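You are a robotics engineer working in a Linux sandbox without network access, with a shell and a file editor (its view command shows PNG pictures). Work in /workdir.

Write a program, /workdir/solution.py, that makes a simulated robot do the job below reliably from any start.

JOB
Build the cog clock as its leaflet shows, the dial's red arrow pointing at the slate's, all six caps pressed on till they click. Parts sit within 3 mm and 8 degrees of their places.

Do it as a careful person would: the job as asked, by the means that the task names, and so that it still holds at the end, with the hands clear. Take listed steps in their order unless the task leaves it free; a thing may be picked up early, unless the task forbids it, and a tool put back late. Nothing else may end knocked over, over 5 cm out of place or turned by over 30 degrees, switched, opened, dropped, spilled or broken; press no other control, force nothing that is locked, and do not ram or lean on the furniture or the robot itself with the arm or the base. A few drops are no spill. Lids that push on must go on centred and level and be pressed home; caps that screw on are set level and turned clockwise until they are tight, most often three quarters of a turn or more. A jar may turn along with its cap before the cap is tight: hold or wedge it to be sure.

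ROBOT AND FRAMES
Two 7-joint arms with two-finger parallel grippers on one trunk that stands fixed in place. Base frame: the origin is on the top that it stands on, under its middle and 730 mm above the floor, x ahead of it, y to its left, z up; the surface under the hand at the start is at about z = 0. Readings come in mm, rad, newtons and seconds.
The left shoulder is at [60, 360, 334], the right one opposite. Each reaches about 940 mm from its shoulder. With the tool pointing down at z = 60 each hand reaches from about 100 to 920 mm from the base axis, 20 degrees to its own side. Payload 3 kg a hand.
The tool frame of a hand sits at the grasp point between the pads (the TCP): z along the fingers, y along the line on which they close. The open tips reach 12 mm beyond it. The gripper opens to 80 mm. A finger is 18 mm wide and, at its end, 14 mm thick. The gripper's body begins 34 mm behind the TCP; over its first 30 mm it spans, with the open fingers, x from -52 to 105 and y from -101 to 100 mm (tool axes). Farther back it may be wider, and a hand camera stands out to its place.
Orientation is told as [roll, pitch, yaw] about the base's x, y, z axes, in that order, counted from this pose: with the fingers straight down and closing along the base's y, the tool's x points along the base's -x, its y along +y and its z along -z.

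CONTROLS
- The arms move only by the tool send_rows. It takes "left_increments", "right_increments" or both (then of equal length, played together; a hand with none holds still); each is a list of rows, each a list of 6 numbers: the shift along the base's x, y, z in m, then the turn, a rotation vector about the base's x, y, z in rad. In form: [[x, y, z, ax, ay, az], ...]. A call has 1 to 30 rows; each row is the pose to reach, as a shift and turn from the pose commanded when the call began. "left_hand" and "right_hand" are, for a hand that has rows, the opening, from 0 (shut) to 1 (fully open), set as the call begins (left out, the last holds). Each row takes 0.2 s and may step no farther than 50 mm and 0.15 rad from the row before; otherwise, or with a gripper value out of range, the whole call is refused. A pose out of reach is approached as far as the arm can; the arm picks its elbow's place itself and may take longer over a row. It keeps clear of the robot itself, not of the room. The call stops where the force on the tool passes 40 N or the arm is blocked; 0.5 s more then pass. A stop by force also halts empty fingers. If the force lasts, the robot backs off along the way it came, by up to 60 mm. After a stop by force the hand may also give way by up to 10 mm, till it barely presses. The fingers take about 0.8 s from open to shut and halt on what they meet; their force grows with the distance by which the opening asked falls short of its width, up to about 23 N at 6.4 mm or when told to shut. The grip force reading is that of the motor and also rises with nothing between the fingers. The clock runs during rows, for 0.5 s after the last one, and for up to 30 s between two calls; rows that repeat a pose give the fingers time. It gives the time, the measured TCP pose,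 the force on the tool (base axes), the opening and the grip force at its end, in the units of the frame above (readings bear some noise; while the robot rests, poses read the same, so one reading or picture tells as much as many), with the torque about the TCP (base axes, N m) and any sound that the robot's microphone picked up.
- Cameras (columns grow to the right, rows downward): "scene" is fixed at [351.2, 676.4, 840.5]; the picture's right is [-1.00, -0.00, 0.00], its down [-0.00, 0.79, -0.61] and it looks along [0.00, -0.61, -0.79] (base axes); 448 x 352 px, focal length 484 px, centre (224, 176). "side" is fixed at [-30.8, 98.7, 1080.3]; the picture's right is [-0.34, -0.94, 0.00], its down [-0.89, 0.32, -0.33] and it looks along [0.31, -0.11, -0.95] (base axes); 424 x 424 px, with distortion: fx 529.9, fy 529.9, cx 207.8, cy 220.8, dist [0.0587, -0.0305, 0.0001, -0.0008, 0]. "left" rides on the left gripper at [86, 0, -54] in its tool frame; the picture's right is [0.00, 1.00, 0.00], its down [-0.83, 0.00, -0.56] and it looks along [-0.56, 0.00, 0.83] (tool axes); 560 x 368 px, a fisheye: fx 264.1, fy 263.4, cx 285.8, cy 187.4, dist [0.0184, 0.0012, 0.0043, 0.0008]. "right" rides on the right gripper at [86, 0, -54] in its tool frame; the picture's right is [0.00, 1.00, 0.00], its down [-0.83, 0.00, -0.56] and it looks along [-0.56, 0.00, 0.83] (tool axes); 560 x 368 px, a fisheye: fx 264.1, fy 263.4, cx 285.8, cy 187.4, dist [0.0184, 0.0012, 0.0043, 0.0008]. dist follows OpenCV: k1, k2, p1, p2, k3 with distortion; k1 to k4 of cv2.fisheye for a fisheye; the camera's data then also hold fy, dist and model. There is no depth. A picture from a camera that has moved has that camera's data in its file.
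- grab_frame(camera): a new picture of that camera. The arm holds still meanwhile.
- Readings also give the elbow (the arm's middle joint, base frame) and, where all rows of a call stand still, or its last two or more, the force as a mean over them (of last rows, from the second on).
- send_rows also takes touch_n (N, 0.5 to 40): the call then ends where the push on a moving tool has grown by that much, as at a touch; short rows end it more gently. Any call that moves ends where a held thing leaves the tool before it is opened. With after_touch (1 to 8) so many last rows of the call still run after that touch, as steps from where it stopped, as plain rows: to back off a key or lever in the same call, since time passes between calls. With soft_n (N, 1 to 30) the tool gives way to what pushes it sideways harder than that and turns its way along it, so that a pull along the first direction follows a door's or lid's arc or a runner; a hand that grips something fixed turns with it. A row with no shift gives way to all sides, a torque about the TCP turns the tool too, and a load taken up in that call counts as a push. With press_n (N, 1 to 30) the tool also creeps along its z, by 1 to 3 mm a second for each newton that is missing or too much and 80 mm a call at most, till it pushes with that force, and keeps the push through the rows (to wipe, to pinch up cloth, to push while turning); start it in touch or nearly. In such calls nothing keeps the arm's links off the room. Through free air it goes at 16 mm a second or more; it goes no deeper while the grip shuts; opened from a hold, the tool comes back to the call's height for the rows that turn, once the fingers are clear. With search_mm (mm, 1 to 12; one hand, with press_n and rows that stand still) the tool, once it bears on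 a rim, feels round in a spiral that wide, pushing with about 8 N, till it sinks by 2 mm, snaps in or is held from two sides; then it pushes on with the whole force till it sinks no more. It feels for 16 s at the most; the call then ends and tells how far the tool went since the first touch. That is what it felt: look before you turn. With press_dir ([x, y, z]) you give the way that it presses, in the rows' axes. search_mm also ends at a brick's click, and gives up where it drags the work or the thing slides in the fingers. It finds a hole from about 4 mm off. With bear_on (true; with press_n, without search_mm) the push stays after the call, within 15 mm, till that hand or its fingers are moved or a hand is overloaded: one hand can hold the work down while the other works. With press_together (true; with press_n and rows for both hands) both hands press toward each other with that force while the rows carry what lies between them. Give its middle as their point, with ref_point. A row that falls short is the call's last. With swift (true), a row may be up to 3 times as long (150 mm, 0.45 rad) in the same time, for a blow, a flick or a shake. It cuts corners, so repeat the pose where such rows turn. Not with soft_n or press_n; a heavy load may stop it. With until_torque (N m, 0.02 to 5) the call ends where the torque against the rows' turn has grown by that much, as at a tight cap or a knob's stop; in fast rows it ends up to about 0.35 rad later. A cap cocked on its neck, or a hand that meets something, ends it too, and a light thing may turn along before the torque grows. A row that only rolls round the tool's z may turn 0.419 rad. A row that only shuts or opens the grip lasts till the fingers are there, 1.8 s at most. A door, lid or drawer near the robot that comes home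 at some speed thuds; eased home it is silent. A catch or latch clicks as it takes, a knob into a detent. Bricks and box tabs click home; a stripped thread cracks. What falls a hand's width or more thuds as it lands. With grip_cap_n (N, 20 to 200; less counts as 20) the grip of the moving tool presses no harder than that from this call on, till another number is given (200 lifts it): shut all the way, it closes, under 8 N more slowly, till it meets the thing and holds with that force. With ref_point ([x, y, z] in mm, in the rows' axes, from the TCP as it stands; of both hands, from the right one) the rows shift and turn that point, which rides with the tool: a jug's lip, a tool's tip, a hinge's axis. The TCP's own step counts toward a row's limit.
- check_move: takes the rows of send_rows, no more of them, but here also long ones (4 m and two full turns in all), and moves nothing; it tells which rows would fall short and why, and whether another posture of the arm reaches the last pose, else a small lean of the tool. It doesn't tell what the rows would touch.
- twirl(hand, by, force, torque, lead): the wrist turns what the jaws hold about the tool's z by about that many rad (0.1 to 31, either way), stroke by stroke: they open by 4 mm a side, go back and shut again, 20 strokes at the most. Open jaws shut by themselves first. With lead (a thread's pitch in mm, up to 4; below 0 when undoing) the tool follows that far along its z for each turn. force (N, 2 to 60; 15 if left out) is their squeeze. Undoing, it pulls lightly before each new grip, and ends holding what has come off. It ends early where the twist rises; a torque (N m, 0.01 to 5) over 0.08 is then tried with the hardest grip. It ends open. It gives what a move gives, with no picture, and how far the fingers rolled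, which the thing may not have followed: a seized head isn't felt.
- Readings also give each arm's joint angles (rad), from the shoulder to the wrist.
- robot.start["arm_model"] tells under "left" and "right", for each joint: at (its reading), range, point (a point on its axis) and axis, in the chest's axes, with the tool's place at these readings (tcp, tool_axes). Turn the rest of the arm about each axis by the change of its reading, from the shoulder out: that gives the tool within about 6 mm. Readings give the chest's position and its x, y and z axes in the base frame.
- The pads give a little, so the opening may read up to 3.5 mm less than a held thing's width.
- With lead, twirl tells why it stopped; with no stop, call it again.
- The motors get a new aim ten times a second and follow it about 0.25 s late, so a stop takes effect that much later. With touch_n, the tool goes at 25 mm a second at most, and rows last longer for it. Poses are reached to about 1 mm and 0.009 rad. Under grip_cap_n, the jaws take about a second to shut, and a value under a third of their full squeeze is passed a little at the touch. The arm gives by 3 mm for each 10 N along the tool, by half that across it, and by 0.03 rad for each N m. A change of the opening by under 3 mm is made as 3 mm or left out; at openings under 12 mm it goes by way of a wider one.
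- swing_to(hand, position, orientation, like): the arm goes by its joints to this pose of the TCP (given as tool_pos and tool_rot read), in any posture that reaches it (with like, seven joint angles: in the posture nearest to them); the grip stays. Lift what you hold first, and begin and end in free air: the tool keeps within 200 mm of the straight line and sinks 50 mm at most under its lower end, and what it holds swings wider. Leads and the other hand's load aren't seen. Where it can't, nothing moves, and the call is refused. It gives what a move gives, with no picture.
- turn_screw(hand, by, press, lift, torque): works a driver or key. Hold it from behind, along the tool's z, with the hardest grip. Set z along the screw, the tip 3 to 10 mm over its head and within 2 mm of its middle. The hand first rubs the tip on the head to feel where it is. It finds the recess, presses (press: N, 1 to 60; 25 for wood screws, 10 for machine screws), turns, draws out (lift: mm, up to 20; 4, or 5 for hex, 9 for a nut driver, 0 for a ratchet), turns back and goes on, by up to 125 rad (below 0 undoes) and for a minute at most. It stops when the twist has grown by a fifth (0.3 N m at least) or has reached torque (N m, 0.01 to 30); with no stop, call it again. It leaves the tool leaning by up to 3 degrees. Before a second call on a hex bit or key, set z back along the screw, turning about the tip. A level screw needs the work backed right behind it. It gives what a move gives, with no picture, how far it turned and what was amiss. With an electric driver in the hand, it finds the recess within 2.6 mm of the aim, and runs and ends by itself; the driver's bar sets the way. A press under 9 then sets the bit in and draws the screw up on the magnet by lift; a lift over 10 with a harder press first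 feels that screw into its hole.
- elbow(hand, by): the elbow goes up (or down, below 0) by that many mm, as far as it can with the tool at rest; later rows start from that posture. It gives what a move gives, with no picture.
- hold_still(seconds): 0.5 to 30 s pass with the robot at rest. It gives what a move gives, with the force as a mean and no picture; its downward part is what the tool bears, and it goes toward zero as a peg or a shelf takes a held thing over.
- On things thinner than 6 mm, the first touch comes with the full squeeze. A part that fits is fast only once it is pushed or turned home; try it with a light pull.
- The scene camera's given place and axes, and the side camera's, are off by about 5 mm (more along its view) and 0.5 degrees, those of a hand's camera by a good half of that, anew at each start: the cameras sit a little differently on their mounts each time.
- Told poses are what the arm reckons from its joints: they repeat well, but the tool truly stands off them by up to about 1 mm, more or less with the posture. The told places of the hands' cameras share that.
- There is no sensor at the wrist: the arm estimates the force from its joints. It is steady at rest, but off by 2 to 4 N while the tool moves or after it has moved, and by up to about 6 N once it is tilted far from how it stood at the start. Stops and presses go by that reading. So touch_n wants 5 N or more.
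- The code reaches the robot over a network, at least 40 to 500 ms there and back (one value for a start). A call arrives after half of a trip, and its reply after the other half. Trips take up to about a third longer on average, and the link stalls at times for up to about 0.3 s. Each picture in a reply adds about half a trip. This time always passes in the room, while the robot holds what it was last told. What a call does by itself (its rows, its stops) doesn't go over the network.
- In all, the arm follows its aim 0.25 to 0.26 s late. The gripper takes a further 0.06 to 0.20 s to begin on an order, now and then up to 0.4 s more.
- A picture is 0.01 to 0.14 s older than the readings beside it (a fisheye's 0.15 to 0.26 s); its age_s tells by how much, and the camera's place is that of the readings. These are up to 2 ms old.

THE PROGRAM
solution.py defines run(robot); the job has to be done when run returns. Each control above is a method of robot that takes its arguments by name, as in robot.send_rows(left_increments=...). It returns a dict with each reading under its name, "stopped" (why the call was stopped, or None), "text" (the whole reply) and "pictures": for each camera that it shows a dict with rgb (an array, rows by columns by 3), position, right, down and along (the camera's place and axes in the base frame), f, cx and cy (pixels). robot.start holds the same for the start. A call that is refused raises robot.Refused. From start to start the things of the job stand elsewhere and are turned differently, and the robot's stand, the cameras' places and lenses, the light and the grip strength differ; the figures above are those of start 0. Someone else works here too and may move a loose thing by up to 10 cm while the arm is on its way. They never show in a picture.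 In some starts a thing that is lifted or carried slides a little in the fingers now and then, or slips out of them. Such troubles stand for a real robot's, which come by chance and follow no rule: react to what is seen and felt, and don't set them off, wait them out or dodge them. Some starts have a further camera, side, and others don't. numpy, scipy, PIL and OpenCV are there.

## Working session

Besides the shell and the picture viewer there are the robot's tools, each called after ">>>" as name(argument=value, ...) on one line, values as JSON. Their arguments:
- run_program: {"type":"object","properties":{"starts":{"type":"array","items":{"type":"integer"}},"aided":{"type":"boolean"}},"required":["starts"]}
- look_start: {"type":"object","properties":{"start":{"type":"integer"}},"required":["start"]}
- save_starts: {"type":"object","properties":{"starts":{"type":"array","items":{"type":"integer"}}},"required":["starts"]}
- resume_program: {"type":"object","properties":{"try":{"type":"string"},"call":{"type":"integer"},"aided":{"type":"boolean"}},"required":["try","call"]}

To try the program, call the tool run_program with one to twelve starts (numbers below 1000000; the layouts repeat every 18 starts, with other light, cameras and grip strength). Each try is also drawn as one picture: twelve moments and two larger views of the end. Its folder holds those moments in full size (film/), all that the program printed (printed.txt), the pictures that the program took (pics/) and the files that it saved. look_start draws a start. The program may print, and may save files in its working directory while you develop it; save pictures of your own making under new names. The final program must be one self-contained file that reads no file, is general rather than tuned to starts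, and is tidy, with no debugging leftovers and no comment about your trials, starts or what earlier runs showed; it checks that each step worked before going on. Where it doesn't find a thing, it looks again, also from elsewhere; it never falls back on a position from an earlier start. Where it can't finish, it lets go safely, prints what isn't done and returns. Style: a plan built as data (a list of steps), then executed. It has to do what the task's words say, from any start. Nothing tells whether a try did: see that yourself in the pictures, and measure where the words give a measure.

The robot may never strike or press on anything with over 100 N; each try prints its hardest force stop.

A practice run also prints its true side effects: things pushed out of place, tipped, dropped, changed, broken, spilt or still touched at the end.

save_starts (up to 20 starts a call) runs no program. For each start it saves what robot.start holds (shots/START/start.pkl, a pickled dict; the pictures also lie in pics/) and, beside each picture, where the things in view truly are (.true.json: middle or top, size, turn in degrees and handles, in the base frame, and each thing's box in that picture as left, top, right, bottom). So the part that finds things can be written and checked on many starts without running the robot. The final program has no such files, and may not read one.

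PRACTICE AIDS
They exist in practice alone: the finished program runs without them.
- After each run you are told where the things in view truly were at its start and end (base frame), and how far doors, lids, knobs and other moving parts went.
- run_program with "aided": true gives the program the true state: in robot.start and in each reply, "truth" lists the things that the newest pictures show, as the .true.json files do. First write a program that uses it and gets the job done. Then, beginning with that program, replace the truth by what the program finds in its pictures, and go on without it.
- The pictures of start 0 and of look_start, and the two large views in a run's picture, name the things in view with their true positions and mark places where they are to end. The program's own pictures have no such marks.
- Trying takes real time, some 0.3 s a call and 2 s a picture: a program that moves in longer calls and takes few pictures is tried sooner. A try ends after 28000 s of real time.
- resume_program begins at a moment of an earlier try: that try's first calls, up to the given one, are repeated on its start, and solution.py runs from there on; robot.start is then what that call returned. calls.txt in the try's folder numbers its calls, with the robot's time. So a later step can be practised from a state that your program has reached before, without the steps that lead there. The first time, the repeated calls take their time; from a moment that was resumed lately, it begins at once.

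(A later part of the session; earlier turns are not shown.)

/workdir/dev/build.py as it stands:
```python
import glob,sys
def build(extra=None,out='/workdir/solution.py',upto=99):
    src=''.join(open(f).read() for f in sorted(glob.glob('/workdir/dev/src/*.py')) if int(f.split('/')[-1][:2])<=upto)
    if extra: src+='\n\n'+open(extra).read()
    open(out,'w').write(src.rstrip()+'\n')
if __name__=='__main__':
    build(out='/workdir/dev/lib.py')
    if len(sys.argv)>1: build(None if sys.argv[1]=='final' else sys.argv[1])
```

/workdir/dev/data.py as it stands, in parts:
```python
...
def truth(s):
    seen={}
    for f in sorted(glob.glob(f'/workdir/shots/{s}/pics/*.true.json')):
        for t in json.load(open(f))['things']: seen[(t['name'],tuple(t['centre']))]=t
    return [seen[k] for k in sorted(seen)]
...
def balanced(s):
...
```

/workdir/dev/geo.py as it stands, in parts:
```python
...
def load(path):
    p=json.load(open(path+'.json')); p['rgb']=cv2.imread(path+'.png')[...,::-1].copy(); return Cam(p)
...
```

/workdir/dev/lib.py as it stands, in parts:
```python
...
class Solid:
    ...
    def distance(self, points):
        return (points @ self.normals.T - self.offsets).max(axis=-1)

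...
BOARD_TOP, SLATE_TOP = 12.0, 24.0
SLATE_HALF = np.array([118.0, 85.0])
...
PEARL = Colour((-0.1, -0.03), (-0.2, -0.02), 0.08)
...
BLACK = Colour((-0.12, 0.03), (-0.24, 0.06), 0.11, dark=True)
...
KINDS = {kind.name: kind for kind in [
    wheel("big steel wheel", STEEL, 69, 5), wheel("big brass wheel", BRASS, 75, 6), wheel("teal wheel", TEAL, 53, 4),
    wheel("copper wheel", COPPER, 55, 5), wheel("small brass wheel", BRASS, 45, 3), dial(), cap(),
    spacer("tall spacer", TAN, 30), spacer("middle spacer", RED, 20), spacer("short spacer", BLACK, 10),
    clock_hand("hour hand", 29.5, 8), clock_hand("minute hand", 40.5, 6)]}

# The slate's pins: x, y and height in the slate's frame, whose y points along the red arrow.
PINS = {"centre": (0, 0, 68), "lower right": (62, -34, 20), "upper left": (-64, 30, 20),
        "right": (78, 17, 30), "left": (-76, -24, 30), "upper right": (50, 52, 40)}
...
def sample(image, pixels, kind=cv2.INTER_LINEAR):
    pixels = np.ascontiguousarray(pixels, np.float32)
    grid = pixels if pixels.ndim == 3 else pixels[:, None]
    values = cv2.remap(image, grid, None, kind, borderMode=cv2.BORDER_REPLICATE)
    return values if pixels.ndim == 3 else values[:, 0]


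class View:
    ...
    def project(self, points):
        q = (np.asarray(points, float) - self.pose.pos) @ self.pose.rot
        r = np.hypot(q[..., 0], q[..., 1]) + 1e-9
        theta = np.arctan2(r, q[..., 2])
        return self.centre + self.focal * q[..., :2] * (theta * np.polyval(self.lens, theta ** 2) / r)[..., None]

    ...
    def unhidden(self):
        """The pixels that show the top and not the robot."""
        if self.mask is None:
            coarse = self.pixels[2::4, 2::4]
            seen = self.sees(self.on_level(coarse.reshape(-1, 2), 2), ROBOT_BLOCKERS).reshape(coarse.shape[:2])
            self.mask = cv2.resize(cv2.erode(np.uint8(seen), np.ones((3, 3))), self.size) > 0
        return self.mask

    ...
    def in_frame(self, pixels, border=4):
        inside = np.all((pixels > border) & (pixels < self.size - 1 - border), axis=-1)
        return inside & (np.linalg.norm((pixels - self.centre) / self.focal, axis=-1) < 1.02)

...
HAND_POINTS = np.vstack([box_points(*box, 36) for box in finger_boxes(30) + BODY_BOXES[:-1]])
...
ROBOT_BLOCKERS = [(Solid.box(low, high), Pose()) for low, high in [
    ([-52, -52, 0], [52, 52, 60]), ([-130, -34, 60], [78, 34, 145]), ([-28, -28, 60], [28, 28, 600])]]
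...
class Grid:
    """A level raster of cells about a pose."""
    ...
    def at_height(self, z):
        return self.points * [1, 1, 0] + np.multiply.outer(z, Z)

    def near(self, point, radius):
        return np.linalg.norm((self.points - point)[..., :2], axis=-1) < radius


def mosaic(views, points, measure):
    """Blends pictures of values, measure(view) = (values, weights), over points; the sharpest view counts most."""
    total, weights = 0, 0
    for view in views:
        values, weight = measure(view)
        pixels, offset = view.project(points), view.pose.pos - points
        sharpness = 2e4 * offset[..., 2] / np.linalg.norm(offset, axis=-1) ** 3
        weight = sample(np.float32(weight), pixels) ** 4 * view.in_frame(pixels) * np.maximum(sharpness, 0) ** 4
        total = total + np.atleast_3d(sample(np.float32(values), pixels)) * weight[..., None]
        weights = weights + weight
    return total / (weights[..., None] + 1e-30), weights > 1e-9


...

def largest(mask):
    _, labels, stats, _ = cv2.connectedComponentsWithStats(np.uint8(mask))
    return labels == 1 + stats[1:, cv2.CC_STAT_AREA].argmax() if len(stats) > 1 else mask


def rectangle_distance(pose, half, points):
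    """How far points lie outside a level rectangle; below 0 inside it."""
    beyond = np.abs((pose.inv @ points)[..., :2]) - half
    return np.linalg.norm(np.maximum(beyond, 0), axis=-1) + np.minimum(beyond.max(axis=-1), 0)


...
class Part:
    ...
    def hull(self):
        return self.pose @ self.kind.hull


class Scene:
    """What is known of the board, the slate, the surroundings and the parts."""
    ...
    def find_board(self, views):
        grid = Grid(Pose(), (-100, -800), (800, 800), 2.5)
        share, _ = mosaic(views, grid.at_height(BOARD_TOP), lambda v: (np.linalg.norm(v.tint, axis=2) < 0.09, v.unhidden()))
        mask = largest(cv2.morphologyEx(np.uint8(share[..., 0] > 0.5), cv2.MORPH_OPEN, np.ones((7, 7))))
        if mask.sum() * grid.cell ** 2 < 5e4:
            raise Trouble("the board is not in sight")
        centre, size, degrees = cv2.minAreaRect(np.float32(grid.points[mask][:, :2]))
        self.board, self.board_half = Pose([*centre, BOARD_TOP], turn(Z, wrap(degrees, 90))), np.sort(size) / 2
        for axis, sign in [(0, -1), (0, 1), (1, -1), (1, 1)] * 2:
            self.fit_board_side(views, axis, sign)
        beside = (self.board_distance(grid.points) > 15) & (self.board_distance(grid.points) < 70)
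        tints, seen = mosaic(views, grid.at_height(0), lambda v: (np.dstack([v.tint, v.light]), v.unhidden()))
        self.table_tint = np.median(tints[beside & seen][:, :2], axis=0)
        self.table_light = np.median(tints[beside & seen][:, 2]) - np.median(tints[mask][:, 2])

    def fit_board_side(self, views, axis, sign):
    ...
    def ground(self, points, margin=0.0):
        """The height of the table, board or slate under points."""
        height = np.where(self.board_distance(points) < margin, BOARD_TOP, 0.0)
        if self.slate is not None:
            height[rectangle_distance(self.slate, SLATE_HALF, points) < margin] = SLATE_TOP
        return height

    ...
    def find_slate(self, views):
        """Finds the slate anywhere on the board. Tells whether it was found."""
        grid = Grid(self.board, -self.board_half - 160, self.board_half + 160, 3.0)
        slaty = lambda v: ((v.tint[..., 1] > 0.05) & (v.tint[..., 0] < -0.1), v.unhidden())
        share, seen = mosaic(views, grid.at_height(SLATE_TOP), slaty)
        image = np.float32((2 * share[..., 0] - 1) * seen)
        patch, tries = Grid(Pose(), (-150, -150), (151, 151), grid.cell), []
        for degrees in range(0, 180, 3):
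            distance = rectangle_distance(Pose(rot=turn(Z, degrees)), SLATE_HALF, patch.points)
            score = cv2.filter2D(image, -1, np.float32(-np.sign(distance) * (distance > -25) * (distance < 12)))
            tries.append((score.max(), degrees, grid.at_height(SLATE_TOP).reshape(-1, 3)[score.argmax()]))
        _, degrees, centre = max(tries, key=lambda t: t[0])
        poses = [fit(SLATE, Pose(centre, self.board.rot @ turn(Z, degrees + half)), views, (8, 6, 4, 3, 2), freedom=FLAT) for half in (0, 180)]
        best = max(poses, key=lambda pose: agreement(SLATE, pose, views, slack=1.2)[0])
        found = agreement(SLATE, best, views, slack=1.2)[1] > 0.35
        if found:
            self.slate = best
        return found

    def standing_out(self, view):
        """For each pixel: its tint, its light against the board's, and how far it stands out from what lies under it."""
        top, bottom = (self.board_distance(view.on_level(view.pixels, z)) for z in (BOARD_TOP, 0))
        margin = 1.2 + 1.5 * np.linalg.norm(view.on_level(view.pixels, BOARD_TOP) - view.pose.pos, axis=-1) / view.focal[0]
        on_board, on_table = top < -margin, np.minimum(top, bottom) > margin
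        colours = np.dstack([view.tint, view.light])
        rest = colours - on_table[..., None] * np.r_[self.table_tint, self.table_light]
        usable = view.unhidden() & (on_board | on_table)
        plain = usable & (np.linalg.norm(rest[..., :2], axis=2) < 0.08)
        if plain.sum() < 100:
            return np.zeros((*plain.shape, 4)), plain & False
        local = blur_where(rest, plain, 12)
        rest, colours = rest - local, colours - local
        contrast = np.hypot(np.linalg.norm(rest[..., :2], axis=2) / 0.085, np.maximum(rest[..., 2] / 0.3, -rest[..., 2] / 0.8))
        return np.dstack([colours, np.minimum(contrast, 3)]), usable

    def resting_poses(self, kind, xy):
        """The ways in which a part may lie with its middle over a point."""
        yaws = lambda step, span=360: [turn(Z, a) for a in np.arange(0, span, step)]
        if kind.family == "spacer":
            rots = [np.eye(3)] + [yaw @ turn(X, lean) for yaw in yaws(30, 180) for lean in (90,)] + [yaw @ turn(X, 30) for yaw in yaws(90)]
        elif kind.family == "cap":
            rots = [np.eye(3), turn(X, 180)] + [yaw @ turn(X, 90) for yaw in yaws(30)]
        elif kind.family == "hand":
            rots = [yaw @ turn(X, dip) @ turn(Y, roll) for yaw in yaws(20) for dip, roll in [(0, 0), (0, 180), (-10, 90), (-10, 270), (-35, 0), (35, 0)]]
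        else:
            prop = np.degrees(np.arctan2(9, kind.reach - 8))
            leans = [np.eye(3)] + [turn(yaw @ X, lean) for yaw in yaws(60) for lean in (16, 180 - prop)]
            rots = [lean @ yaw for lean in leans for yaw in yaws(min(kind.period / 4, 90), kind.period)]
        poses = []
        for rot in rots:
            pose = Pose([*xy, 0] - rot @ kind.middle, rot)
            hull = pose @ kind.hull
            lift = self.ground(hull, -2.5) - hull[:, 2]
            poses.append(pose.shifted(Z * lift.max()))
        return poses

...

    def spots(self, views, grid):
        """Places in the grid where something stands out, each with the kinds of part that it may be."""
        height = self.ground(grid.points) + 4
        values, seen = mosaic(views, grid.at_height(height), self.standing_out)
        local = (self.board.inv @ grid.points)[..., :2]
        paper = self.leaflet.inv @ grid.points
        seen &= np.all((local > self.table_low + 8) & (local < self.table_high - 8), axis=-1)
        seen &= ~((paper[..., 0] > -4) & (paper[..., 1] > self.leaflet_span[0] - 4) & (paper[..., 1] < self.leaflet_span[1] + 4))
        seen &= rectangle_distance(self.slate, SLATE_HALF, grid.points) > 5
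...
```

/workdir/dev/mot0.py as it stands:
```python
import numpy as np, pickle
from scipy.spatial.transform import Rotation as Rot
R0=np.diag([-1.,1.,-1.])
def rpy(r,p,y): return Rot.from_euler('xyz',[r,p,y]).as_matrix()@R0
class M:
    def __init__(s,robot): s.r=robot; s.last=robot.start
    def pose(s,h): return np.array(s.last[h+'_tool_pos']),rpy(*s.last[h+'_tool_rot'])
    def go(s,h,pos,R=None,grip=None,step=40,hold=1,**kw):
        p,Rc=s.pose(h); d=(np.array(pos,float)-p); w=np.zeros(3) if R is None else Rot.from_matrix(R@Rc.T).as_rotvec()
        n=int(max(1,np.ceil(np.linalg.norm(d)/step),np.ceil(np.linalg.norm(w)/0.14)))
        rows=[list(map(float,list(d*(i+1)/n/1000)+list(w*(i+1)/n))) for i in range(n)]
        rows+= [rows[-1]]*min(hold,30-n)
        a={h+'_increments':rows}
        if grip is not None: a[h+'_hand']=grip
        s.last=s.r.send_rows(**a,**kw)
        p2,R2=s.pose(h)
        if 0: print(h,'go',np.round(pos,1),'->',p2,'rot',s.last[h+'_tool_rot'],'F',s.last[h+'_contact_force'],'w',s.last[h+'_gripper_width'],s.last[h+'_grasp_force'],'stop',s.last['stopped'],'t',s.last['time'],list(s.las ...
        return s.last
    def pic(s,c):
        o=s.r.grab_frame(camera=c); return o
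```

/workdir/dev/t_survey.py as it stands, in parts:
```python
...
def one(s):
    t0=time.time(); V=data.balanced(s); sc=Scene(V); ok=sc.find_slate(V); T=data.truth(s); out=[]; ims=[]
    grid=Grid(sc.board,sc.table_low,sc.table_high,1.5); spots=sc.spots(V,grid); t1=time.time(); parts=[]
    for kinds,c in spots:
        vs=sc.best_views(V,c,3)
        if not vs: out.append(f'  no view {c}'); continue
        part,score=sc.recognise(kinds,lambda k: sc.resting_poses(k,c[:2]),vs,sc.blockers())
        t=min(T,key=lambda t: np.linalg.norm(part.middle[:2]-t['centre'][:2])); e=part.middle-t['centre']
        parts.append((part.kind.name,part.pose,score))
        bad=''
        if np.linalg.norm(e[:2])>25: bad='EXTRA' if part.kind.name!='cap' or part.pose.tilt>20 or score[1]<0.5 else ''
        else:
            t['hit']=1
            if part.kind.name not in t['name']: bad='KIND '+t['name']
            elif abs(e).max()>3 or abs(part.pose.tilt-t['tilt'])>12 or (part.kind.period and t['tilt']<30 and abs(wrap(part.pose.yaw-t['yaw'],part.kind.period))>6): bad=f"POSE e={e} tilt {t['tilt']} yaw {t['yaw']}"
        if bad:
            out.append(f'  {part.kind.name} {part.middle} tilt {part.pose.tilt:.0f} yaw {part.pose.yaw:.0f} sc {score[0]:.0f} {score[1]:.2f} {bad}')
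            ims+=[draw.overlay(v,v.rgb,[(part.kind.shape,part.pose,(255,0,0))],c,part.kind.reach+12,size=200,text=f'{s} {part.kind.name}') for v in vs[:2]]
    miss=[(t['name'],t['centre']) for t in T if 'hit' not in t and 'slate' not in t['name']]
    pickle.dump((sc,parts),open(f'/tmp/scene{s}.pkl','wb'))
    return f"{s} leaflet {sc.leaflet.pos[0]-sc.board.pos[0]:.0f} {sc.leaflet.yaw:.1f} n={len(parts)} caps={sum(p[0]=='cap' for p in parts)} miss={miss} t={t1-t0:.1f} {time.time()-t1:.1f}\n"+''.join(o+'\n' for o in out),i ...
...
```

```bash
cd /workdir && cat > dev/t_stand.py <<'EOF'
import sys,os; os.environ['OMP_NUM_THREADS']=os.environ['OPENBLAS_NUM_THREADS']='1'; sys.path.insert(0,'/workdir/dev')
from lib import *; import lib,data,draw,pickle,time
cv2.setNumThreads(1)
def background(values,seen,axis,step,n=4):
    stack=np.stack([np.roll(np.where(seen[...,None],values,np.nan),k*step,axis) for k in range(-n,n+1)],-1)
    stack.sort(-1); cnt=np.isfinite(stack).sum(-1,keepdims=True)
    return np.take_along_axis(stack,np.maximum(cnt-1,0)//2,-1)[...,0]
def one(s):
    V=data.balanced(s); sc=Scene(V); sc.find_slate(V); t0=time.time()
    grid=Grid(sc.board,sc.table_low,sc.table_high,2.0); pts=grid.at_height(sc.ground(grid.points)+5)
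    tot=0;W=0;col=0
    for v in V:
        px=v.project(pts); seen=(sample(np.float32(v.unhidden()),px)>0.99)&v.in_frame(px)
        val=sample(np.dstack([v.tint,v.light]).astype(np.float32),px)
        devs=[]
        for ax in (0,1):
            d=val-background(val,seen,ax,10)
            devs.append(np.hypot(np.linalg.norm(d[...,:2],axis=-1)/0.085,d[...,2]/0.7))
        dev=np.nan_to_num(np.minimum(np.minimum(*devs),3))
        off=v.pose.pos-pts; w=seen*(2e4*off[...,2]/np.linalg.norm(off,axis=-1)**3)**3
        tot=tot+dev*w; W=W+w; col=col+sample(np.float32(v.rgb),px)*w[...,None]
    dev=tot/(W+1e-20); col=col/(W[...,None]+1e-20)
    im=np.dstack([np.clip(dev*100,0,255)]*3); im[dev>1]=im[dev>1]*[1,0.5,0.2]
    print(s,time.time()-t0)
    return np.hstack([np.uint8(col),np.uint8(im)])[::-1,:][:,:]
from multiprocessing import Pool
ims=Pool(2).map(one,[int(a) for a in sys.argv[1:]])
h=max(i.shape[0] for i in ims); w=max(i.shape[1] for i in ims)
draw.grid([np.pad(i,((0,h-i.shape[0]),(0,w-i.shape[1]),(0,0))) for i in ims],'/workdir/view/a.png',1)
EOF
python dev/build.py; python dev/t_stand.py 0 4 9 13
```

```text
0 1.79233717918396
9 1.7942006587982178
4 1.7802600860595703
13 1.87471342086792
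```

View /workdir/view/a.png

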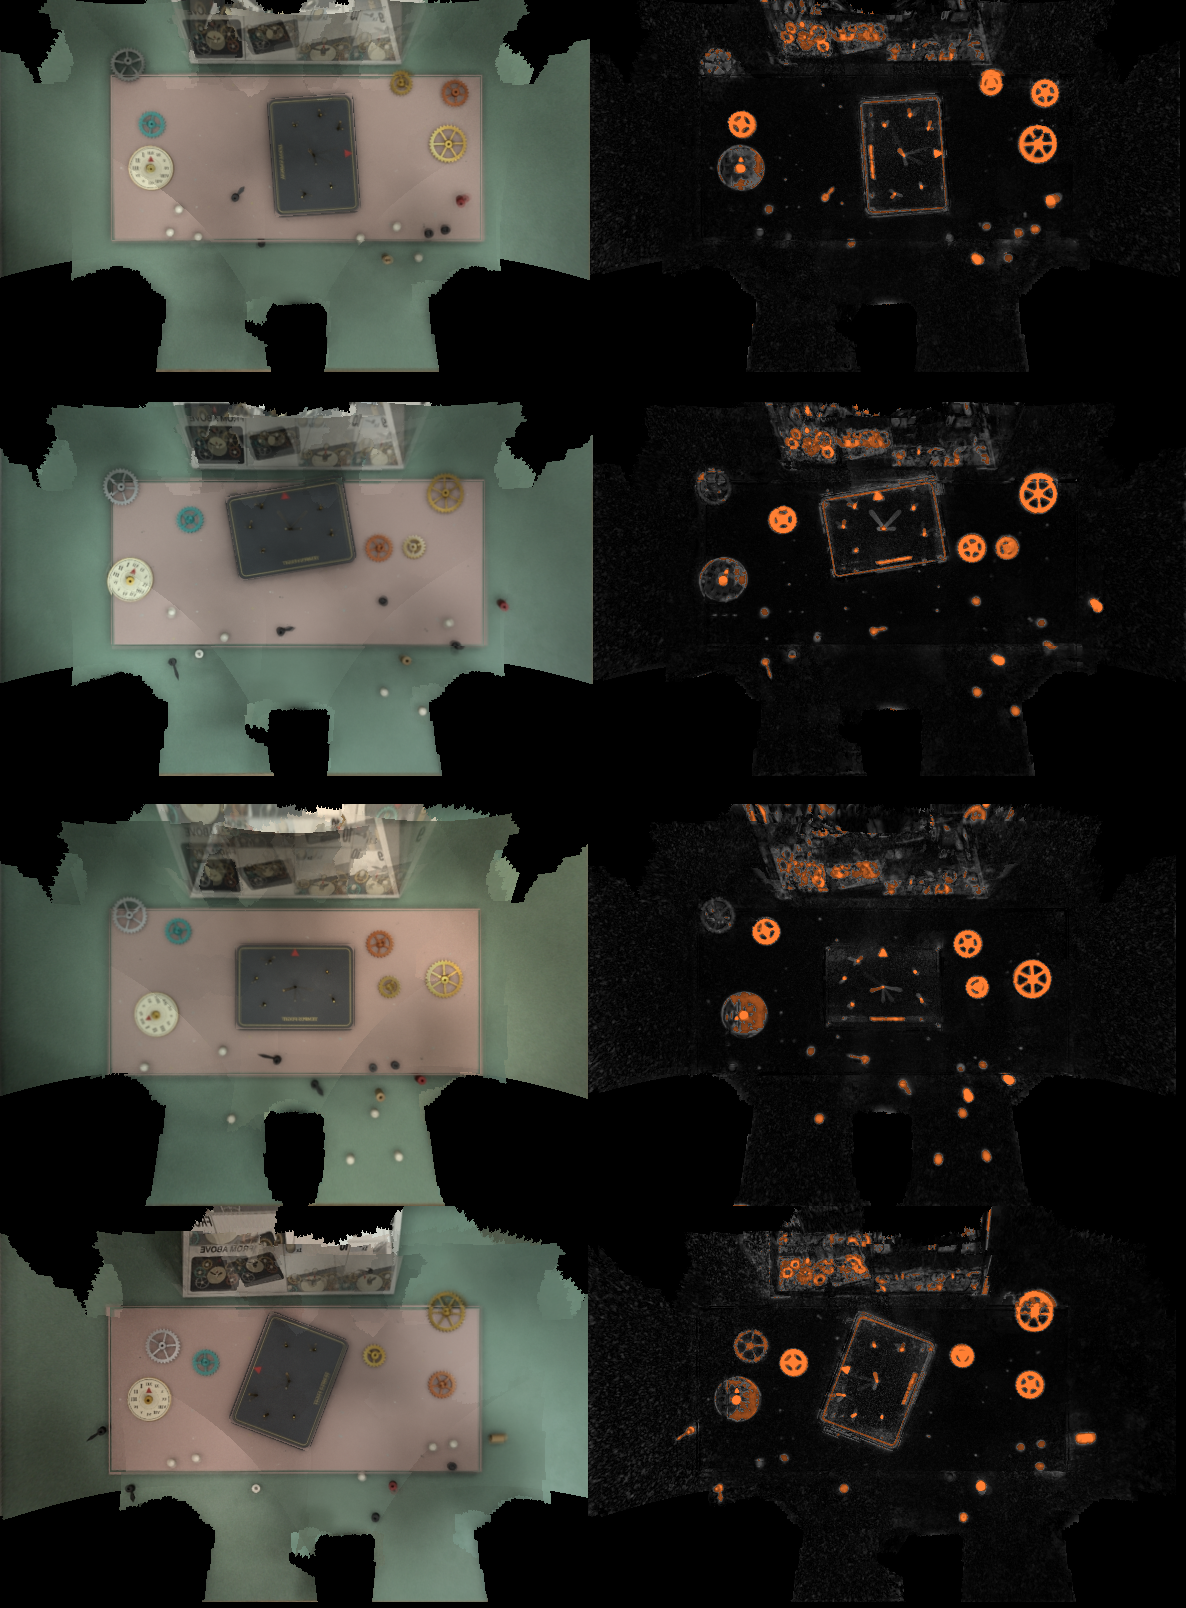

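```bash
cd /workdir && python - <<'EOF'
s=open('dev/src/50_scene.py').read()
a=s.index('    def standing_out(self, view):'); b=s.index('    def resting_poses(')
s=s[:a]+s[b:]
a=s.index('    def spots(self, views, grid):')
s=s[:a]+'''    def open_ground(self, points):
        """Which points lie on the table or the board, clear of the slate, the leaflet and the robot."""
        local, paper = (self.board.inv @ points)[..., :2], self.leaflet.inv @ points
        clear = np.all((local > self.table_low + 8) & (local < self.table_high - 8), axis=-1)
        clear &= (paper[..., 0] < -3) | (paper[..., 1] < self.leaflet_span[0] - 3) | (paper[..., 1] > self.leaflet_span[1] + 3)
        clear &= rectangle_distance(self.slate, SLATE_HALF, points) > 3
        for solid, pose in ROBOT_BLOCKERS:
            clear &= solid.distance(pose.inv @ points) > 2
        return clear

    def spots(self, views, grid):
        """Places in the grid where something lies, each with the kinds of part that it may be."""
        points = grid.at_height(self.ground(grid.points) + 5)
        free, found = self.open_ground(points), []
        layers = [rectified(view, points) for view in views]
        tint = blend(layers)[..., :2]
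        for kind in sorted(DISCS, key=lambda kind: -kind.reach):
            radius, size = kind.hull[:, 0].max(), int(55 / grid.cell)
            r = grid.cell * np.hypot(*np.ogrid[-size:size + 1, -size:size + 1])
            ring, halo = np.abs(r - radius + 5) < 2, np.abs(r - radius - 5) < 2
            match = cv2.filter2D(np.float32(free * kind.colour.likeness(tint)), -1, np.float32(ring / ring.sum() - 0.8 * halo / halo.sum()))
            centre = points.reshape(-1, 3)[match.argmax()]
            if match.max() > 0.3:
                found.append(([kind], centre, match.max()))
                free &= ~grid.near(centre, radius + 5)
        contrast = blend([(standing_out(colours, free & (weight > 0), round(8 / grid.cell)), weight) for colours, weight in layers])
        strength = np.linalg.norm(contrast, axis=2) * free
        count, labels = cv2.connectedComponents(np.uint8(strength > 0.8))
        for label in range(1, count):
            blob = labels == label
            if blob.sum() * grid.cell ** 2 > 40 and strength[blob].max() > 1.1:
                core = blob & (strength >= np.median(strength[blob]))
                bright = contrast[core][:, 2].mean() > -0.3
                likeness = [kind.colour.likeness(tint[core]).mean() * (kind.colour is not (BLACK if bright else PEARL)) for kind in SMALL]
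                if max(likeness) > 0.15:
                    found.append(([kind for kind, like in zip(SMALL, likeness) if like > 0.7 * max(likeness)], points[blob].mean(axis=0), (round(max(likeness),2),blob.sum()*grid.cell**2,round(strength[blob].max(),1))))
        return found


'''
a=s.index('def mosaic('); b=s.index('def largest(')
s=s[:a]+'''def rectified(view, points):
    """The tint and light that a view shows at points, and a weight that grows with its sharpness there."""
    pixels, offset = view.project(points), view.pose.pos - points
    sharpness = np.maximum(2e4 * offset[..., 2] / np.linalg.norm(offset, axis=-1) ** 3, 0)
    seen = (sample(np.float32(view.unhidden()), pixels) > 0.99) & view.in_frame(pixels)
    return sample(np.float32(np.dstack([view.tint, view.light])), pixels), seen * sharpness ** 4


def blend(layers):
    """The weighted mean of layers of values; 0 where none has weight."""
    return sum(np.atleast_3d(values) * weight[..., None] for values, weight in layers) / (sum(weight for _, weight in layers)[..., None] + 1e-20)


def standing_out(colours, usable, step):
    """How each cell differs from those around it. Edges that run along the raster, as the board's do, don't count."""
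    known, contrasts = np.where(usable[..., None], colours, np.float32(np.nan)), []
    for axis in (0, 1):
        row = np.sort(np.stack([np.roll(known, k * step, axis) for k in range(-5, 6)], axis=-1))
        middle = np.maximum(np.isfinite(row).sum(axis=-1, keepdims=True) - 1, 0) // 2
        change = np.nan_to_num(known - np.take_along_axis(row, middle, -1)[..., 0])
        contrasts.append(np.dstack([change[..., :2] / 0.085, change[..., 2] / np.where(change[..., 2] > 0, 0.25, 0.7)]))
    first = np.linalg.norm(contrasts[0], axis=2) < np.linalg.norm(contrasts[1], axis=2)
    return np.clip(np.where(first[..., None], *contrasts), -3, 3)


'''+s[b:]
s=s.replace('''        share, _ = mosaic(views, grid.at_height(BOARD_TOP), lambda v: (np.linalg.norm(v.tint, axis=2) < 0.09, v.unhidden()))
''','''        layers = [rectified(view, grid.at_height(BOARD_TOP)) for view in views]
        share = blend([(np.linalg.norm(colours[..., :2], axis=2) < 0.09, weight) for colours, weight in layers])
''')
s=s.replace('''        tints, seen = mosaic(views, grid.at_height(0), lambda v: (np.dstack([v.tint, v.light]), v.unhidden()))
        self.table_tint = np.median(tints[beside & seen][:, :2], axis=0)
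        self.table_light = np.median(tints[beside & seen][:, 2]) - np.median(tints[mask][:, 2])
''','''        self.table_tint = np.median(blend(layers)[beside & (sum(weight for _, weight in layers) > 0)][:, :2], axis=0)
''')
s=s.replace('''        slaty = lambda v: ((v.tint[..., 1] > 0.05) & (v.tint[..., 0] < -0.1), v.unhidden())
        share, seen = mosaic(views, grid.at_height(SLATE_TOP), slaty)
        image = np.float32((2 * share[..., 0] - 1) * seen)
''','''        layers = [rectified(view, grid.at_height(SLATE_TOP)) for view in views]
        image = np.float32(blend([(np.where((c[..., 1] > 0.05) & (c[..., 0] < -0.1), 1, -1), weight) for c, weight in layers])[..., 0])
''')
open('dev/src/50_scene.py','w').write(s)
s=open('dev/src/25_catalogue.py').read()
s=s.replace('''
# The slate's pins''','''DISCS = [kind for kind in KINDS.values() if kind.family in ("wheel", "dial")]
SMALL = [kind for kind in KINDS.values() if kind not in DISCS]

# The slate's pins''')
open('dev/src/25_catalogue.py','w').write(s)
EOF
cat > dev/t_spots.py <<'EOF'
import sys,os; os.environ['OMP_NUM_THREADS']=os.environ['OPENBLAS_NUM_THREADS']='1'; sys.path.insert(0,'/workdir/dev')
from lib import *; import lib,data,draw,pickle,time
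cv2.setNumThreads(1)
np.set_printoptions(precision=0,suppress=True,linewidth=200,legacy='1.25')
def one(s):
    t0=time.time(); V=data.balanced(s); sc=Scene(V); ok=sc.find_slate(V); T=data.truth(s); out=[]; caps=[]; worst=0
    grid=Grid(sc.board,sc.table_low,sc.table_high,2.0); spots=sc.spots(V,grid); t1=time.time()
    for kinds,c,q in spots:
        t=min(T,key=lambda t: np.linalg.norm(c[:2]-t['centre'][:2])); e=np.linalg.norm(c[:2]-t['centre'][:2])
        names=[k.name for k in kinds]
        if e>16:
            if names==['cap']: caps.append(c)
            else: out.append(f'  EXTRA {names} {c} {q}')
        else:
            t['hit']=1; worst=max(worst,e*('hand' not in t['name']))
            if not any(n in t['name'] for n in names): out.append(f"  KIND {names} {c} {q} is {t['name']}")
    miss=[(t['name'],t['centre']) for t in T if 'hit' not in t and 'slate' not in t['name']]
    pickle.dump((sc,[([k.name for k in ks],c) for ks,c,q in spots],caps),open(f'/tmp/scene{s}.pkl','wb'))
    return f"{s} n={len(spots)} worst {worst:.0f} other caps={[c[:2] for c in caps]} miss={miss} t={t1-t0:.1f}\n".replace('array','')+''.join(o+'\n' for o in out)
if __name__=='__main__':
    from multiprocessing import Pool
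    for text in Pool(2).imap(one,[int(a) for a in sys.argv[1:]] or range(18)): print(text,end='')
EOF
python dev/build.py; python dev/t_spots.py | cut -c1-220 | head -90
```

```text
0 n=19 worst 5 other caps=[([156., 242.]), ([ 206., -254.]), ([ 252., -236.]), ([546., 204.])] miss=[] t=4.3
1 n=21 worst 4 other caps=[([  56., -169.]), ([ 151., -214.]), ([298., 247.]), ([ 662., -257.])] miss=[] t=4.2
  EXTRA ['cap', 'tall spacer'] [ 512. -349.   17.] (0.19, 68.0, 3.2)
  EXTRA ['short spacer', 'hour hand', 'minute hand'] [ 657. -235.    5.] (1.0, 64.0, 1.2)
2 n=19 worst 4 other caps=[([  81., -228.]), ([238., 148.]), ([ 264., -353.])] miss=[] t=4.1
  EXTRA ['short spacer', 'hour hand', 'minute hand'] [ 521. -145.    5.] (0.95, 48.0, 1.5)
3 n=18 worst 7 other caps=[([  60., -159.]), ([ 207., -283.]), ([274., 321.])] miss=[] t=4.1
4 n=18 worst 7 other caps=[([ 173., -200.]), ([233., 300.]), ([ 258., -254.])] miss=[] t=4.1
5 n=20 worst 11 other caps=[([  55., -145.]), ([ 187., -278.]), ([196., 257.]), ([ 282., -413.])] miss=[] t=4.1
6 n=20 worst 4 other caps=[([ 121., -194.]), ([176., 156.]), ([ 205., -339.]), ([634., 138.]), ([648., 141.])] miss=[] t=4.1
7 n=19 worst 4 other caps=[([190., 295.]), ([ 196., -312.]), ([ 201., -254.]), ([ 508., -384.])] miss=[] t=4.1
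8 n=20 worst 6 other caps=[([  75., -105.]), ([ 201., -119.]), ([251., 362.]), ([452., 398.]), ([637., 353.])] miss=[] t=4.4
9 n=23 worst 7 other caps=[([-25., 207.]), ([  50., -127.]), ([ 153., -300.]), ([ 657., -238.]), ([ 660., -267.]), ([655., 255.]), ([649., 280.]), ([ 664., -214.])] miss=[] t=4.4
10 n=21 worst 6 other caps=[([ 165., -237.]), ([196., 276.]), ([ 226., -224.]), ([ 531., -124.])] miss=[] t=4.1
  EXTRA ['short spacer', 'hour hand', 'minute hand'] [522. -84.   5.] (0.98, 44.0, 1.3)
  EXTRA ['cap', 'tall spacer'] [528. 203.   5.] (0.28, 92.0, 1.4)
11 n=21 worst 5 other caps=[([  86., -125.]), ([ 253., -334.]), ([297., 261.]), ([ 561., -214.]), ([ 671., -246.])] miss=[] t=4.2
  EXTRA ['short spacer', 'hour hand', 'minute hand'] [189. -61.  11.] (0.83, 256.0, 1.7)
12 n=18 worst 6 other caps=[([134., 107.]), ([ 132., -447.]), ([ 177., -261.])] miss=[] t=4.2
13 n=20 worst 4 other caps=[([ 207., -349.]), ([ 216., -299.]), ([245., 216.]), ([603., 109.]), ([701., 112.])] miss=[] t=4.3
14 n=21 worst 11 other caps=[([ 135., -185.]), ([ 223., -388.]), ([248., 252.]), ([ 519., -415.]), ([551., 187.])] miss=[] t=4.2
15 n=19 worst 5 other caps=[([ 62., 212.]), ([ 207., -272.]), ([ 239., -236.]), ([ 508., -364.])] miss=[] t=4.1
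16 n=18 worst 8 other caps=[([ 207., -335.]), ([ 210., -222.]), ([307., 275.])] miss=[] t=4.1
17 n=19 worst 5 other caps=[([  16., -197.]), ([ 213., -298.]), ([219., 239.])] miss=[('minute hand', [153.0, -52.0, 17.0])] t=4.2
  EXTRA ['short spacer', 'hour hand', 'minute hand'] [169. -44.  17.] (0.96, 252.0, 2.7)
  EXTRA ['tall spacer'] [476. 156.   5.] (0.87, 124.0, 3.4)
```

```bash
cd /workdir && cat > dev/scan2.py <<'EOF'
def run(robot):
    import pickle, time
    m=M(robot)
    def park(h,s): m.go(h,[400,420*s,330]); m.go(h,[330,700*s,330],rpy(0,0,0.9*s))
    park('left',1); park('right',-1)
    out=[]
    T={'left':[(61,244,0),(177,349,0),(153,-300,12),(146,-427,0),(132,-447,0)],'right':[(61,244,0),(177,349,0),(153,-300,12),(146,-427,0),(132,-447,0)]}
    for h,s in (('left',1),('right',-1)):
        m.go(h,[400,420*s,330],rpy(0,0,0))
        for xy in T[h]:
            base=np.array([60,360*np.sign(xy[1])]); away=np.arctan2(xy[1]-base[1],xy[0]-base[0])
            m.go(h,[400,0.6*xy[1],220])
            p,Rc=m.pose(h)
            for pitch in (-35,-22,0,25,38,48):
                for az in np.arange(-75,76,15):
                    a=away+np.radians(az)
                    L=Rot.from_rotvec(np.radians(abs(pitch))*np.array([-np.sin(a),np.cos(a),0])).as_matrix()
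                    R=L@rpy(0,0,a+np.pi*(pitch<=0))
                    tgt=np.array(xy)+[0,0,15.0]
                    hand=(HAND_POINTS@R.T+tgt)
                    gap=np.linalg.norm(hand[:,:2]-base,axis=1).min()
                    t='skip'
                    if gap>58:
                        rows=[list(map(float,list((q-p)/1000)+list(Rot.from_matrix(R@Rc.T).as_rotvec()))) for q in (tgt-80*R[:,2],tgt)]
                        try: t=robot.check_move(**{h+'_increments':rows})['text']
                        except Exception as e: t='EXC '+str(e)
                    out.append((h,xy,pitch,az,gap,tgt,R,t))
        m.go(h,[400,420*s,330]); park(h,s)
    pickle.dump(out,open('scan.pkl','wb'))
EOF
cat dev/lib.py dev/mot0.py dev/scan2.py > solution.py; python - <<'EOF'
import pickle,numpy as np
s=pickle.load(open('/workdir/shots/1/start.pkl','rb'))
print(s['arm_model']['left']['range']); print(np.round(s['arm_model']['left']['point']).tolist(),s['arm_model']['left']['at'])
EOF
```

```text
[[-2.86234, 2.86234], [-1.72788, 1.72788], [-2.86234, 2.86234], [0.10472, 3.03687], [-2.86234, 2.86234], [-0.57596, 3.12414], [-3.64774, 2.07694]]
[[60.0, 360.0, 0.0], [60.0, 360.0, 0.0], [69.0, 357.0, 316.0], [145.0, 325.0, 313.0], [493.0, 178.0, 205.0], [493.0, 178.0, 205.0], [574.0, 143.0, 98.0]] [0.3091, 0.03054, 0.09128, 2.03191, -0.00157, 1.07861, 0.39951]
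```

>>> run_program(starts=[19])

```text
start 19: the program ran to its end; ended at 90 s after 354 calls; force stops 2, the hardest at 76 N; side effects: none; picture: runs/012_start19/film.png
truly, at the start (base frame, mm): slate plaque middle [365.0, 0.0, 52.0], turned -90.0 degrees; big brass wheel middle [472.0, 306.0, 18.0], turned 164.0 degrees; copper wheel middle [460.0, 200.0, 18.0], turned -90.0 degrees; short spacer middle [135.0, 211.0, 5.0], turned -165.0 degrees; big steel wheel middle [489.0, -315.0, 18.0], turned -92.0 degrees; teal wheel middle [476.0, -168.0, 18.0], turned 128.0 degrees; short spacer middle [218.0, 118.0, 17.0], turned 50.0 degrees; small brass wheel middle [330.0, 203.0, 18.0], turned -180.0 degrees; middle spacer middle [227.0, 327.0, 22.0], turned -142.0 degrees; tall spacer middle [154.0, 118.0, 15.0], turned 146.0 degrees; clock dial middle [335.0, -292.0, 18.0], turned -90.0 degrees; hour hand middle [147.0, -41.0, 5.0], turned -101.0 degrees; minute hand middle [140.0, 61.0, 5.0], turned -33.0 degrees; pearl cap middle [237.0, 165.0, 18.0], turned -90.0 degrees; pearl cap middle [143.0, -162.0, 6.0], turned 113.0 degrees; pearl cap middle [65.0, 158.0, 6.0], turned 98.0 degrees
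truly, at the end (base frame, mm): slate plaque middle [365.0, 0.0, 52.0], turned -90.0 degrees; big brass wheel middle [472.0, 306.0, 18.0], turned 164.0 degrees; copper wheel middle [460.0, 200.0, 18.0], turned -90.0 degrees; short spacer middle [135.0, 211.0, 5.0], turned -165.0 degrees; big steel wheel middle [489.0, -315.0, 18.0], turned -92.0 degrees; teal wheel middle [476.0, -168.0, 18.0], turned 128.0 degrees; short spacer middle [218.0, 118.0, 17.0], turned 50.0 degrees; small brass wheel middle [330.0, 203.0, 18.0], turned -180.0 degrees; middle spacer middle [227.0, 327.0, 22.0], turned -142.0 degrees; tall spacer middle [154.0, 118.0, 15.0], turned 146.0 degrees; clock dial middle [335.0, -292.0, 18.0], turned -90.0 degrees; hour hand middle [147.0, -41.0, 5.0], turned -101.0 degrees; minute hand middle [140.0, 61.0, 5.0], turned -33.0 degrees; pearl cap middle [237.0, 165.0, 18.0], turned -90.0 degrees; pearl cap middle [143.0, -162.0, 6.0], turned 113.0 degrees; pearl cap middle [65.0, 158.0, 6.0], turned 98.0 degrees
```

```bash
cd /workdir && cat > dev/scanview.py <<'EOF'
import pickle,re,collections,itertools,sys
o=pickle.load(open(sys.argv[1],'rb'))
def cl(t):
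    if t=='skip': return ' '
    if 'every row' in t: return 'O'
    if 'another posture' in t: return 's'
    if 'tool turned' in t: return 'l'
    return 'b' if 'body' in t else 'a' if 'other arm' in t else 'j' if 'at its end' in t else '?'
for key,g in itertools.groupby(o,lambda t:t[:2]):
    g=list(g); s=''.join(cl(t[-1]) for t in g)
    print('%-5s %-16s'%key,'|'.join(s[i:i+11] for i in range(0,len(s),11)), 'min gap ok',min([round(t[4]) for t in g if cl(t[-1]) in 'Os'] or [0]))
EOF
python dev/scanview.py runs/012_start19/scan.pkl
```

```text
left  (61, 244, 0)      jjjlllljj |  jjllllj  |   jjjjj   |  j     j  | jbj l lbb | bbblllllb  min gap ok 0
left  (177, 349, 0)     bbllllllb |  jjllllb  |   bbbbb   |  j     b  | bbl l llb | blllllllb  min gap ok 0
left  (153, -300, 12)    bblllbb  |  bbblbbb  |           |  a     a  | bb     bb | ?bblllbbb  min gap ok 0
left  (146, -427, 0)     aaajaa?  |  aaaaaaa  |           |  ?     a  | ?a     ?b | aaaaaaa?b  min gap ok 0
left  (132, -447, 0)     aaajjaa  |  aaaaaaa  |     a     |  a     ?  | ??     a? | aaaaaaaa?  min gap ok 0
right (61, 244, 0)      bbbllllbb |  bbllllb  |   aaaaa   |  b     b  | bbb l lbb | bbblllllb  min gap ok 0
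right (177, 349, 0)     bblllllaa |  bllllaa  |   aaaaa   |  b     ?  | bbl l ??? | bllll?l??  min gap ok 0
right (153, -300, 12)    jblllbb  |  bjjljjj  |           |  b     j  | bb     bb | bbblllbbb  min gap ok 0
right (146, -427, 0)     llllllb  |  blllllb  |           |  b     b  | bl     bb | blllllllb  min gap ok 0
right (132, -447, 0)     llssllj  |  llllllb  |     b     |  l     b  | bl     bb | jlllllllb  min gap ok 89
```

```bash
cd /workdir && grep -n -i "force\|stop" runs/012_start19/calls.txt | head -5 | cut -c1-250; sed -n 1,8p runs/012_start19/calls.txt | cut -c1-200; python - <<'EOF'
import pickle,re,itertools,numpy as np
from scipy.spatial.transform import Rotation as Rot
o=pickle.load(open('runs/012_start19/scan.pkl','rb'))
for key,g in itertools.groupby(o,lambda t:t[:2]):
    rows=[]
    for t in g:
        m=re.search(r'turned by \[(.*?)\]',t[-1])
        if m:
            v=np.array(eval('['+m.group(1)+']')); R=Rot.from_rotvec(v).as_matrix()@t[6]
            pitch=np.degrees(np.arctan2(R[2,0],-R[2,2])); roll=np.degrees(np.arcsin(R[2,1]))
            rows.append((t[2],int(t[3]),round(np.degrees(np.linalg.norm(v))),round(pitch),round(roll)))
    print(key,[r for r in rows if -46<r[3]<60][:12])
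for t in o:
    if t[3]==0 and t[2] in(-35,48) : print(t[:3],round(t[4]),t[-1][28:150])
EOF
```

```text
1 2.4 s send_rows
2 4.8 s send_rows
3 6.5 s send_rows
4 7.8 s send_rows
5 10.2 s send_rows
6 12.7 s send_rows
7 12.8 s check_move
8 13.0 s check_move
('left', (61, 244, 0)) [(-22, -15, 30, -45, 18), (-22, 0, 30, -45, 18), (48, -15, 15, 59, -6)]
('left', (177, 349, 0)) [(-35, -30, 15, -36, 12), (-35, 30, 15, -36, -12), (-22, 0, 15, -37, 0), (48, -30, 15, 59, -7), (48, -15, 15, 59, -6), (48, 0, 15, 59, -6), (48, 15, 15, 59, -7)]
('left', (153, -300, 12)) []
('left', (146, -427, 0)) []
('left', (132, -447, 0)) []
('right', (61, 244, 0)) [(-22, 0, 30, -45, 18)]
('right', (177, 349, 0)) [(-35, 15, 30, -39, -24), (-35, 30, 30, -39, -24), (-22, 0, 15, -37, 0), (-22, 15, 30, -45, -18), (48, -30, 15, 59, -7), (48, 0, 15, 59, 6), (48, 30, 30, 52, 19)]
('right', (153, -300, 12)) []
('right', (146, -427, 0)) [(-22, -30, 30, -45, 18), (-22, -15, 30, -45, 17), (48, -30, 15, 59, -7), (48, -15, 15, 59, -6), (48, 0, 15, 59, -6)]
('right', (132, -447, 0)) [(-35, -30, 15, -36, 12), (-35, 15, 15, -36, -12), (-35, 30, 15, -36, -12), (-22, -30, 15, -33, 9), (-22, -15, 15, -37, 0), (-22, 0, 16, -38, 0), (-22, 15, 15, -37, 0), (-22, 30, 15, -33, -10), (25, -45, 30, 55, 0), (38, -45, 15, 49, -7), (48, -45, 15, 49, -10), (48, -30, 15, 59, -7)]
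('left', (61, 244, 0), -35) 96 row 1, 2 (row 1: the arm would meet the robot's body; short by 28.0 mm and 0.122 rad; no clear posture reaches the last po
('left', (61, 244, 0), 48) 78 row 2 (row 2: the arm would meet the robot's body; short by 21.0 mm and 0.0 rad; no clear posture reaches the last pose fr
('left', (177, 349, 0), -35) 98 row 1, 2 (row 1: the arm would meet the robot's body; short by 38.0 mm and 0.454 rad; no clear posture reaches the last po
('left', (177, 349, 0), 48) 79 row 2 (row 2: the arm would meet the robot's body; short by 18.0 mm and 0.0 rad; no clear posture reaches the last pose fr
('left', (153, -300, 12), -35) 91 row 2 (row 2: the arm would meet the robot's body; short by 19.0 mm and 0.0 rad; no clear posture reaches the last pose fr
('left', (153, -300, 12), 48) 73 row 2 (row 2: the arm would meet the robot's body; short by 29.0 mm and 0.0 rad; no clear posture reaches the last pose fr
('left', (146, -427, 0), -35) 89 row 1, 2 (row 1: joint 7 at its end (1 is at the shoulder); short by 196.0 mm and 1.501 rad; no clear posture reaches the 
('left', (146, -427, 0), 48) 71 row 1, 2 (row 1: the arm would meet the other arm; short by 227.0 mm and 0.733 rad; no clear posture reaches the last pose
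('left', (132, -447, 0), -35) 93 row 1, 2 (row 1: joint 7 at its end (1 is at the shoulder); short by 219.0 mm and 1.431 rad; no clear posture reaches the 
('left', (132, -447, 0), 48) 75 row 1, 2 (row 1: the arm would meet the other arm; short by 271.0 mm and 0.908 rad; no clear posture reaches the last pose
('right', (61, 244, 0), -35) 96  row 2 (row 2: the arm would meet the robot's body; short by 7.0 mm and 0.0 rad; no clear posture reaches the last pose fr
('right', (61, 244, 0), 48) 78  row 1, 2 (row 1: the arm would meet the robot's body; short by 11.0 mm and 0.052 rad; no clear posture reaches the last p
('right', (177, 349, 0), -35) 98  row 2 (row 2: the arm would meet the robot's body; short by 4.0 mm and 0.0 rad; no clear posture reaches the last pose fr
('right', (177, 349, 0), 48) 79  row 2 (row 2: the arm would meet the robot's body; short by 17.0 mm and 0.0 rad; no clear posture reaches the last pose f
('right', (153, -300, 12), -35) 91  row 1, 2 (row 1: the arm would meet the robot's body; short by 27.0 mm and 0.262 rad; no clear posture reaches the last p
('right', (153, -300, 12), 48) 73  row 2 (row 2: the arm would meet the robot's body; short by 29.0 mm and 0.0 rad; no clear posture reaches the last pose f
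('right', (146, -427, 0), -35) 89  row 2 (row 2: joint 4, 7 at its end (1 is at the shoulder); short by 61.0 mm and 0.0 rad; no clear posture reaches the la
('right', (146, -427, 0), 48) 71  row 2 (row 2: the arm would meet the robot's body; short by 20.0 mm and 0.0 rad; no clear posture reaches the last pose f
('right', (132, -447, 0), -35) 93  row 1, 2 (row 1: the arm would meet the robot's body; short by 236.0 mm and 1.571 rad; another posture of the arm reaches
('right', (132, -447, 0), 48) 75  row 2 (row 2: the arm would meet the robot's body; short by 13.0 mm and 0.0 rad; no clear posture reaches the last pose f
```

View /workdir/runs/012_start19/film.png

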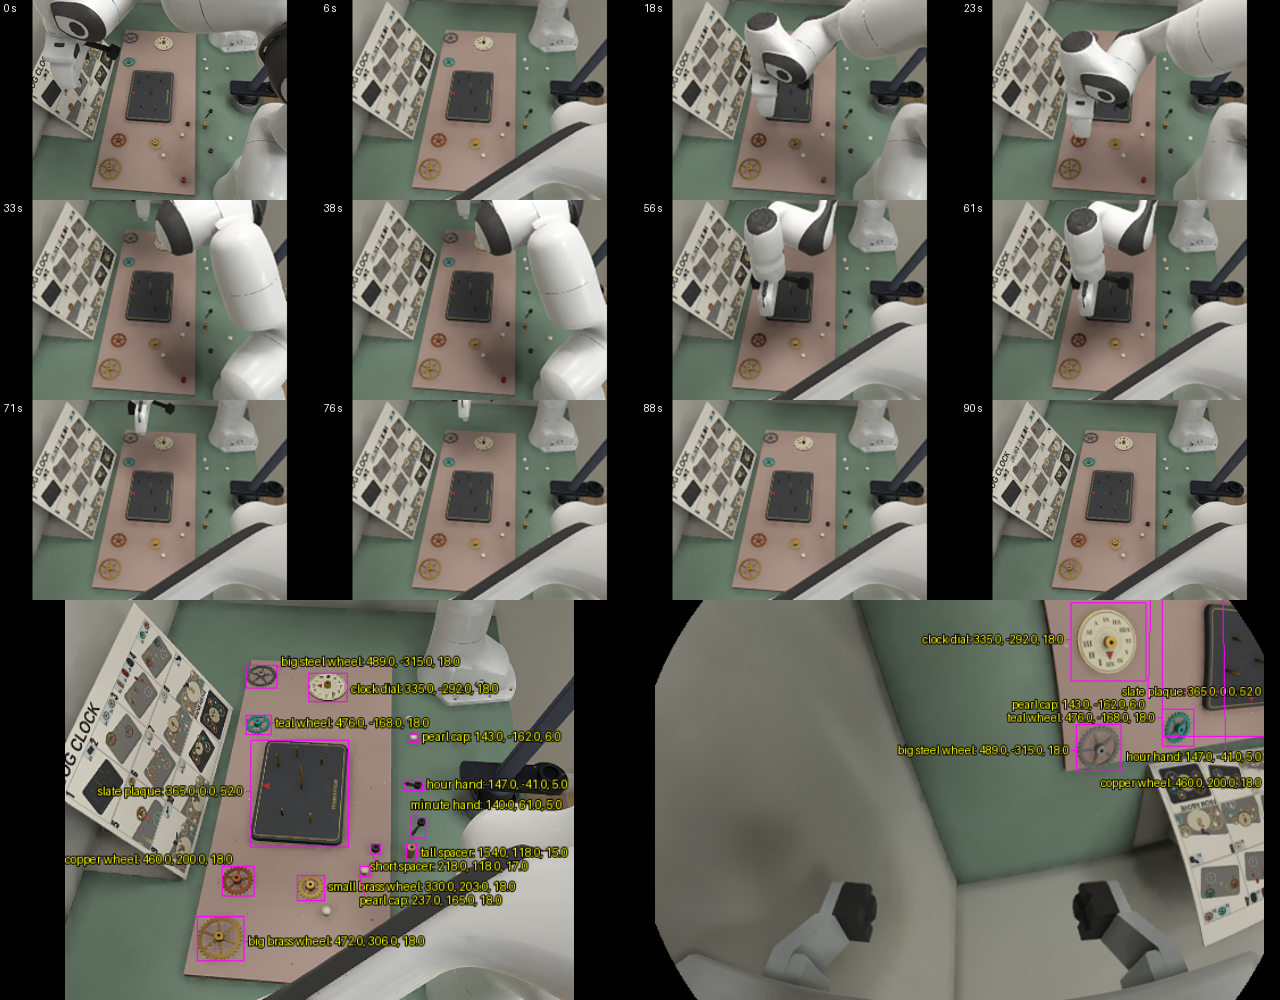

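```bash
cd /workdir && cat > dev/touch1.py <<'EOF'
def run(robot):
    m=M(robot)
    h='left'
    m.go(h,[420,480,250]); 
    for roll,pitch,z0 in [(0,0,24),(0,20,26),(0,40,28),(0,50,32),(0,56,36),(0,62,42),(0,-15,26),(0,-25,30),(0,-32,42),(0,-38,52),(0,-45,62),(12,0,30),(20,0,32),(28,0,44)]:
        R=rpy(np.radians(roll),np.radians(pitch),0)
        m.go(h,[400,480,90],R,grip=0.35); m.go(h,[400,480,z0],R,hold=3,step=25)
        f0=np.array(m.last[h+'_contact_force']); t0=np.array(m.last[h+'_torque'])
        rows=[[0,0,-0.002*(i+1),0,0,0] for i in range(20)]
        o=m.last=robot.send_rows(left_increments=rows,touch_n=6)
        f=np.array(o[h+'_contact_force'])-f0; t=np.array(o[h+'_torque'])-t0
        print(roll,pitch,'z',o[h+'_tool_pos'][2],'rot',np.round(np.degrees(o[h+'_tool_rot']),1),'F',f.round(1),'T',t.round(2),bool(o['stopped']))
        m.go(h,[400,480,90])
EOF
cat dev/mot0.py dev/touch1.py > solution.py
```

```text
(no output)
```

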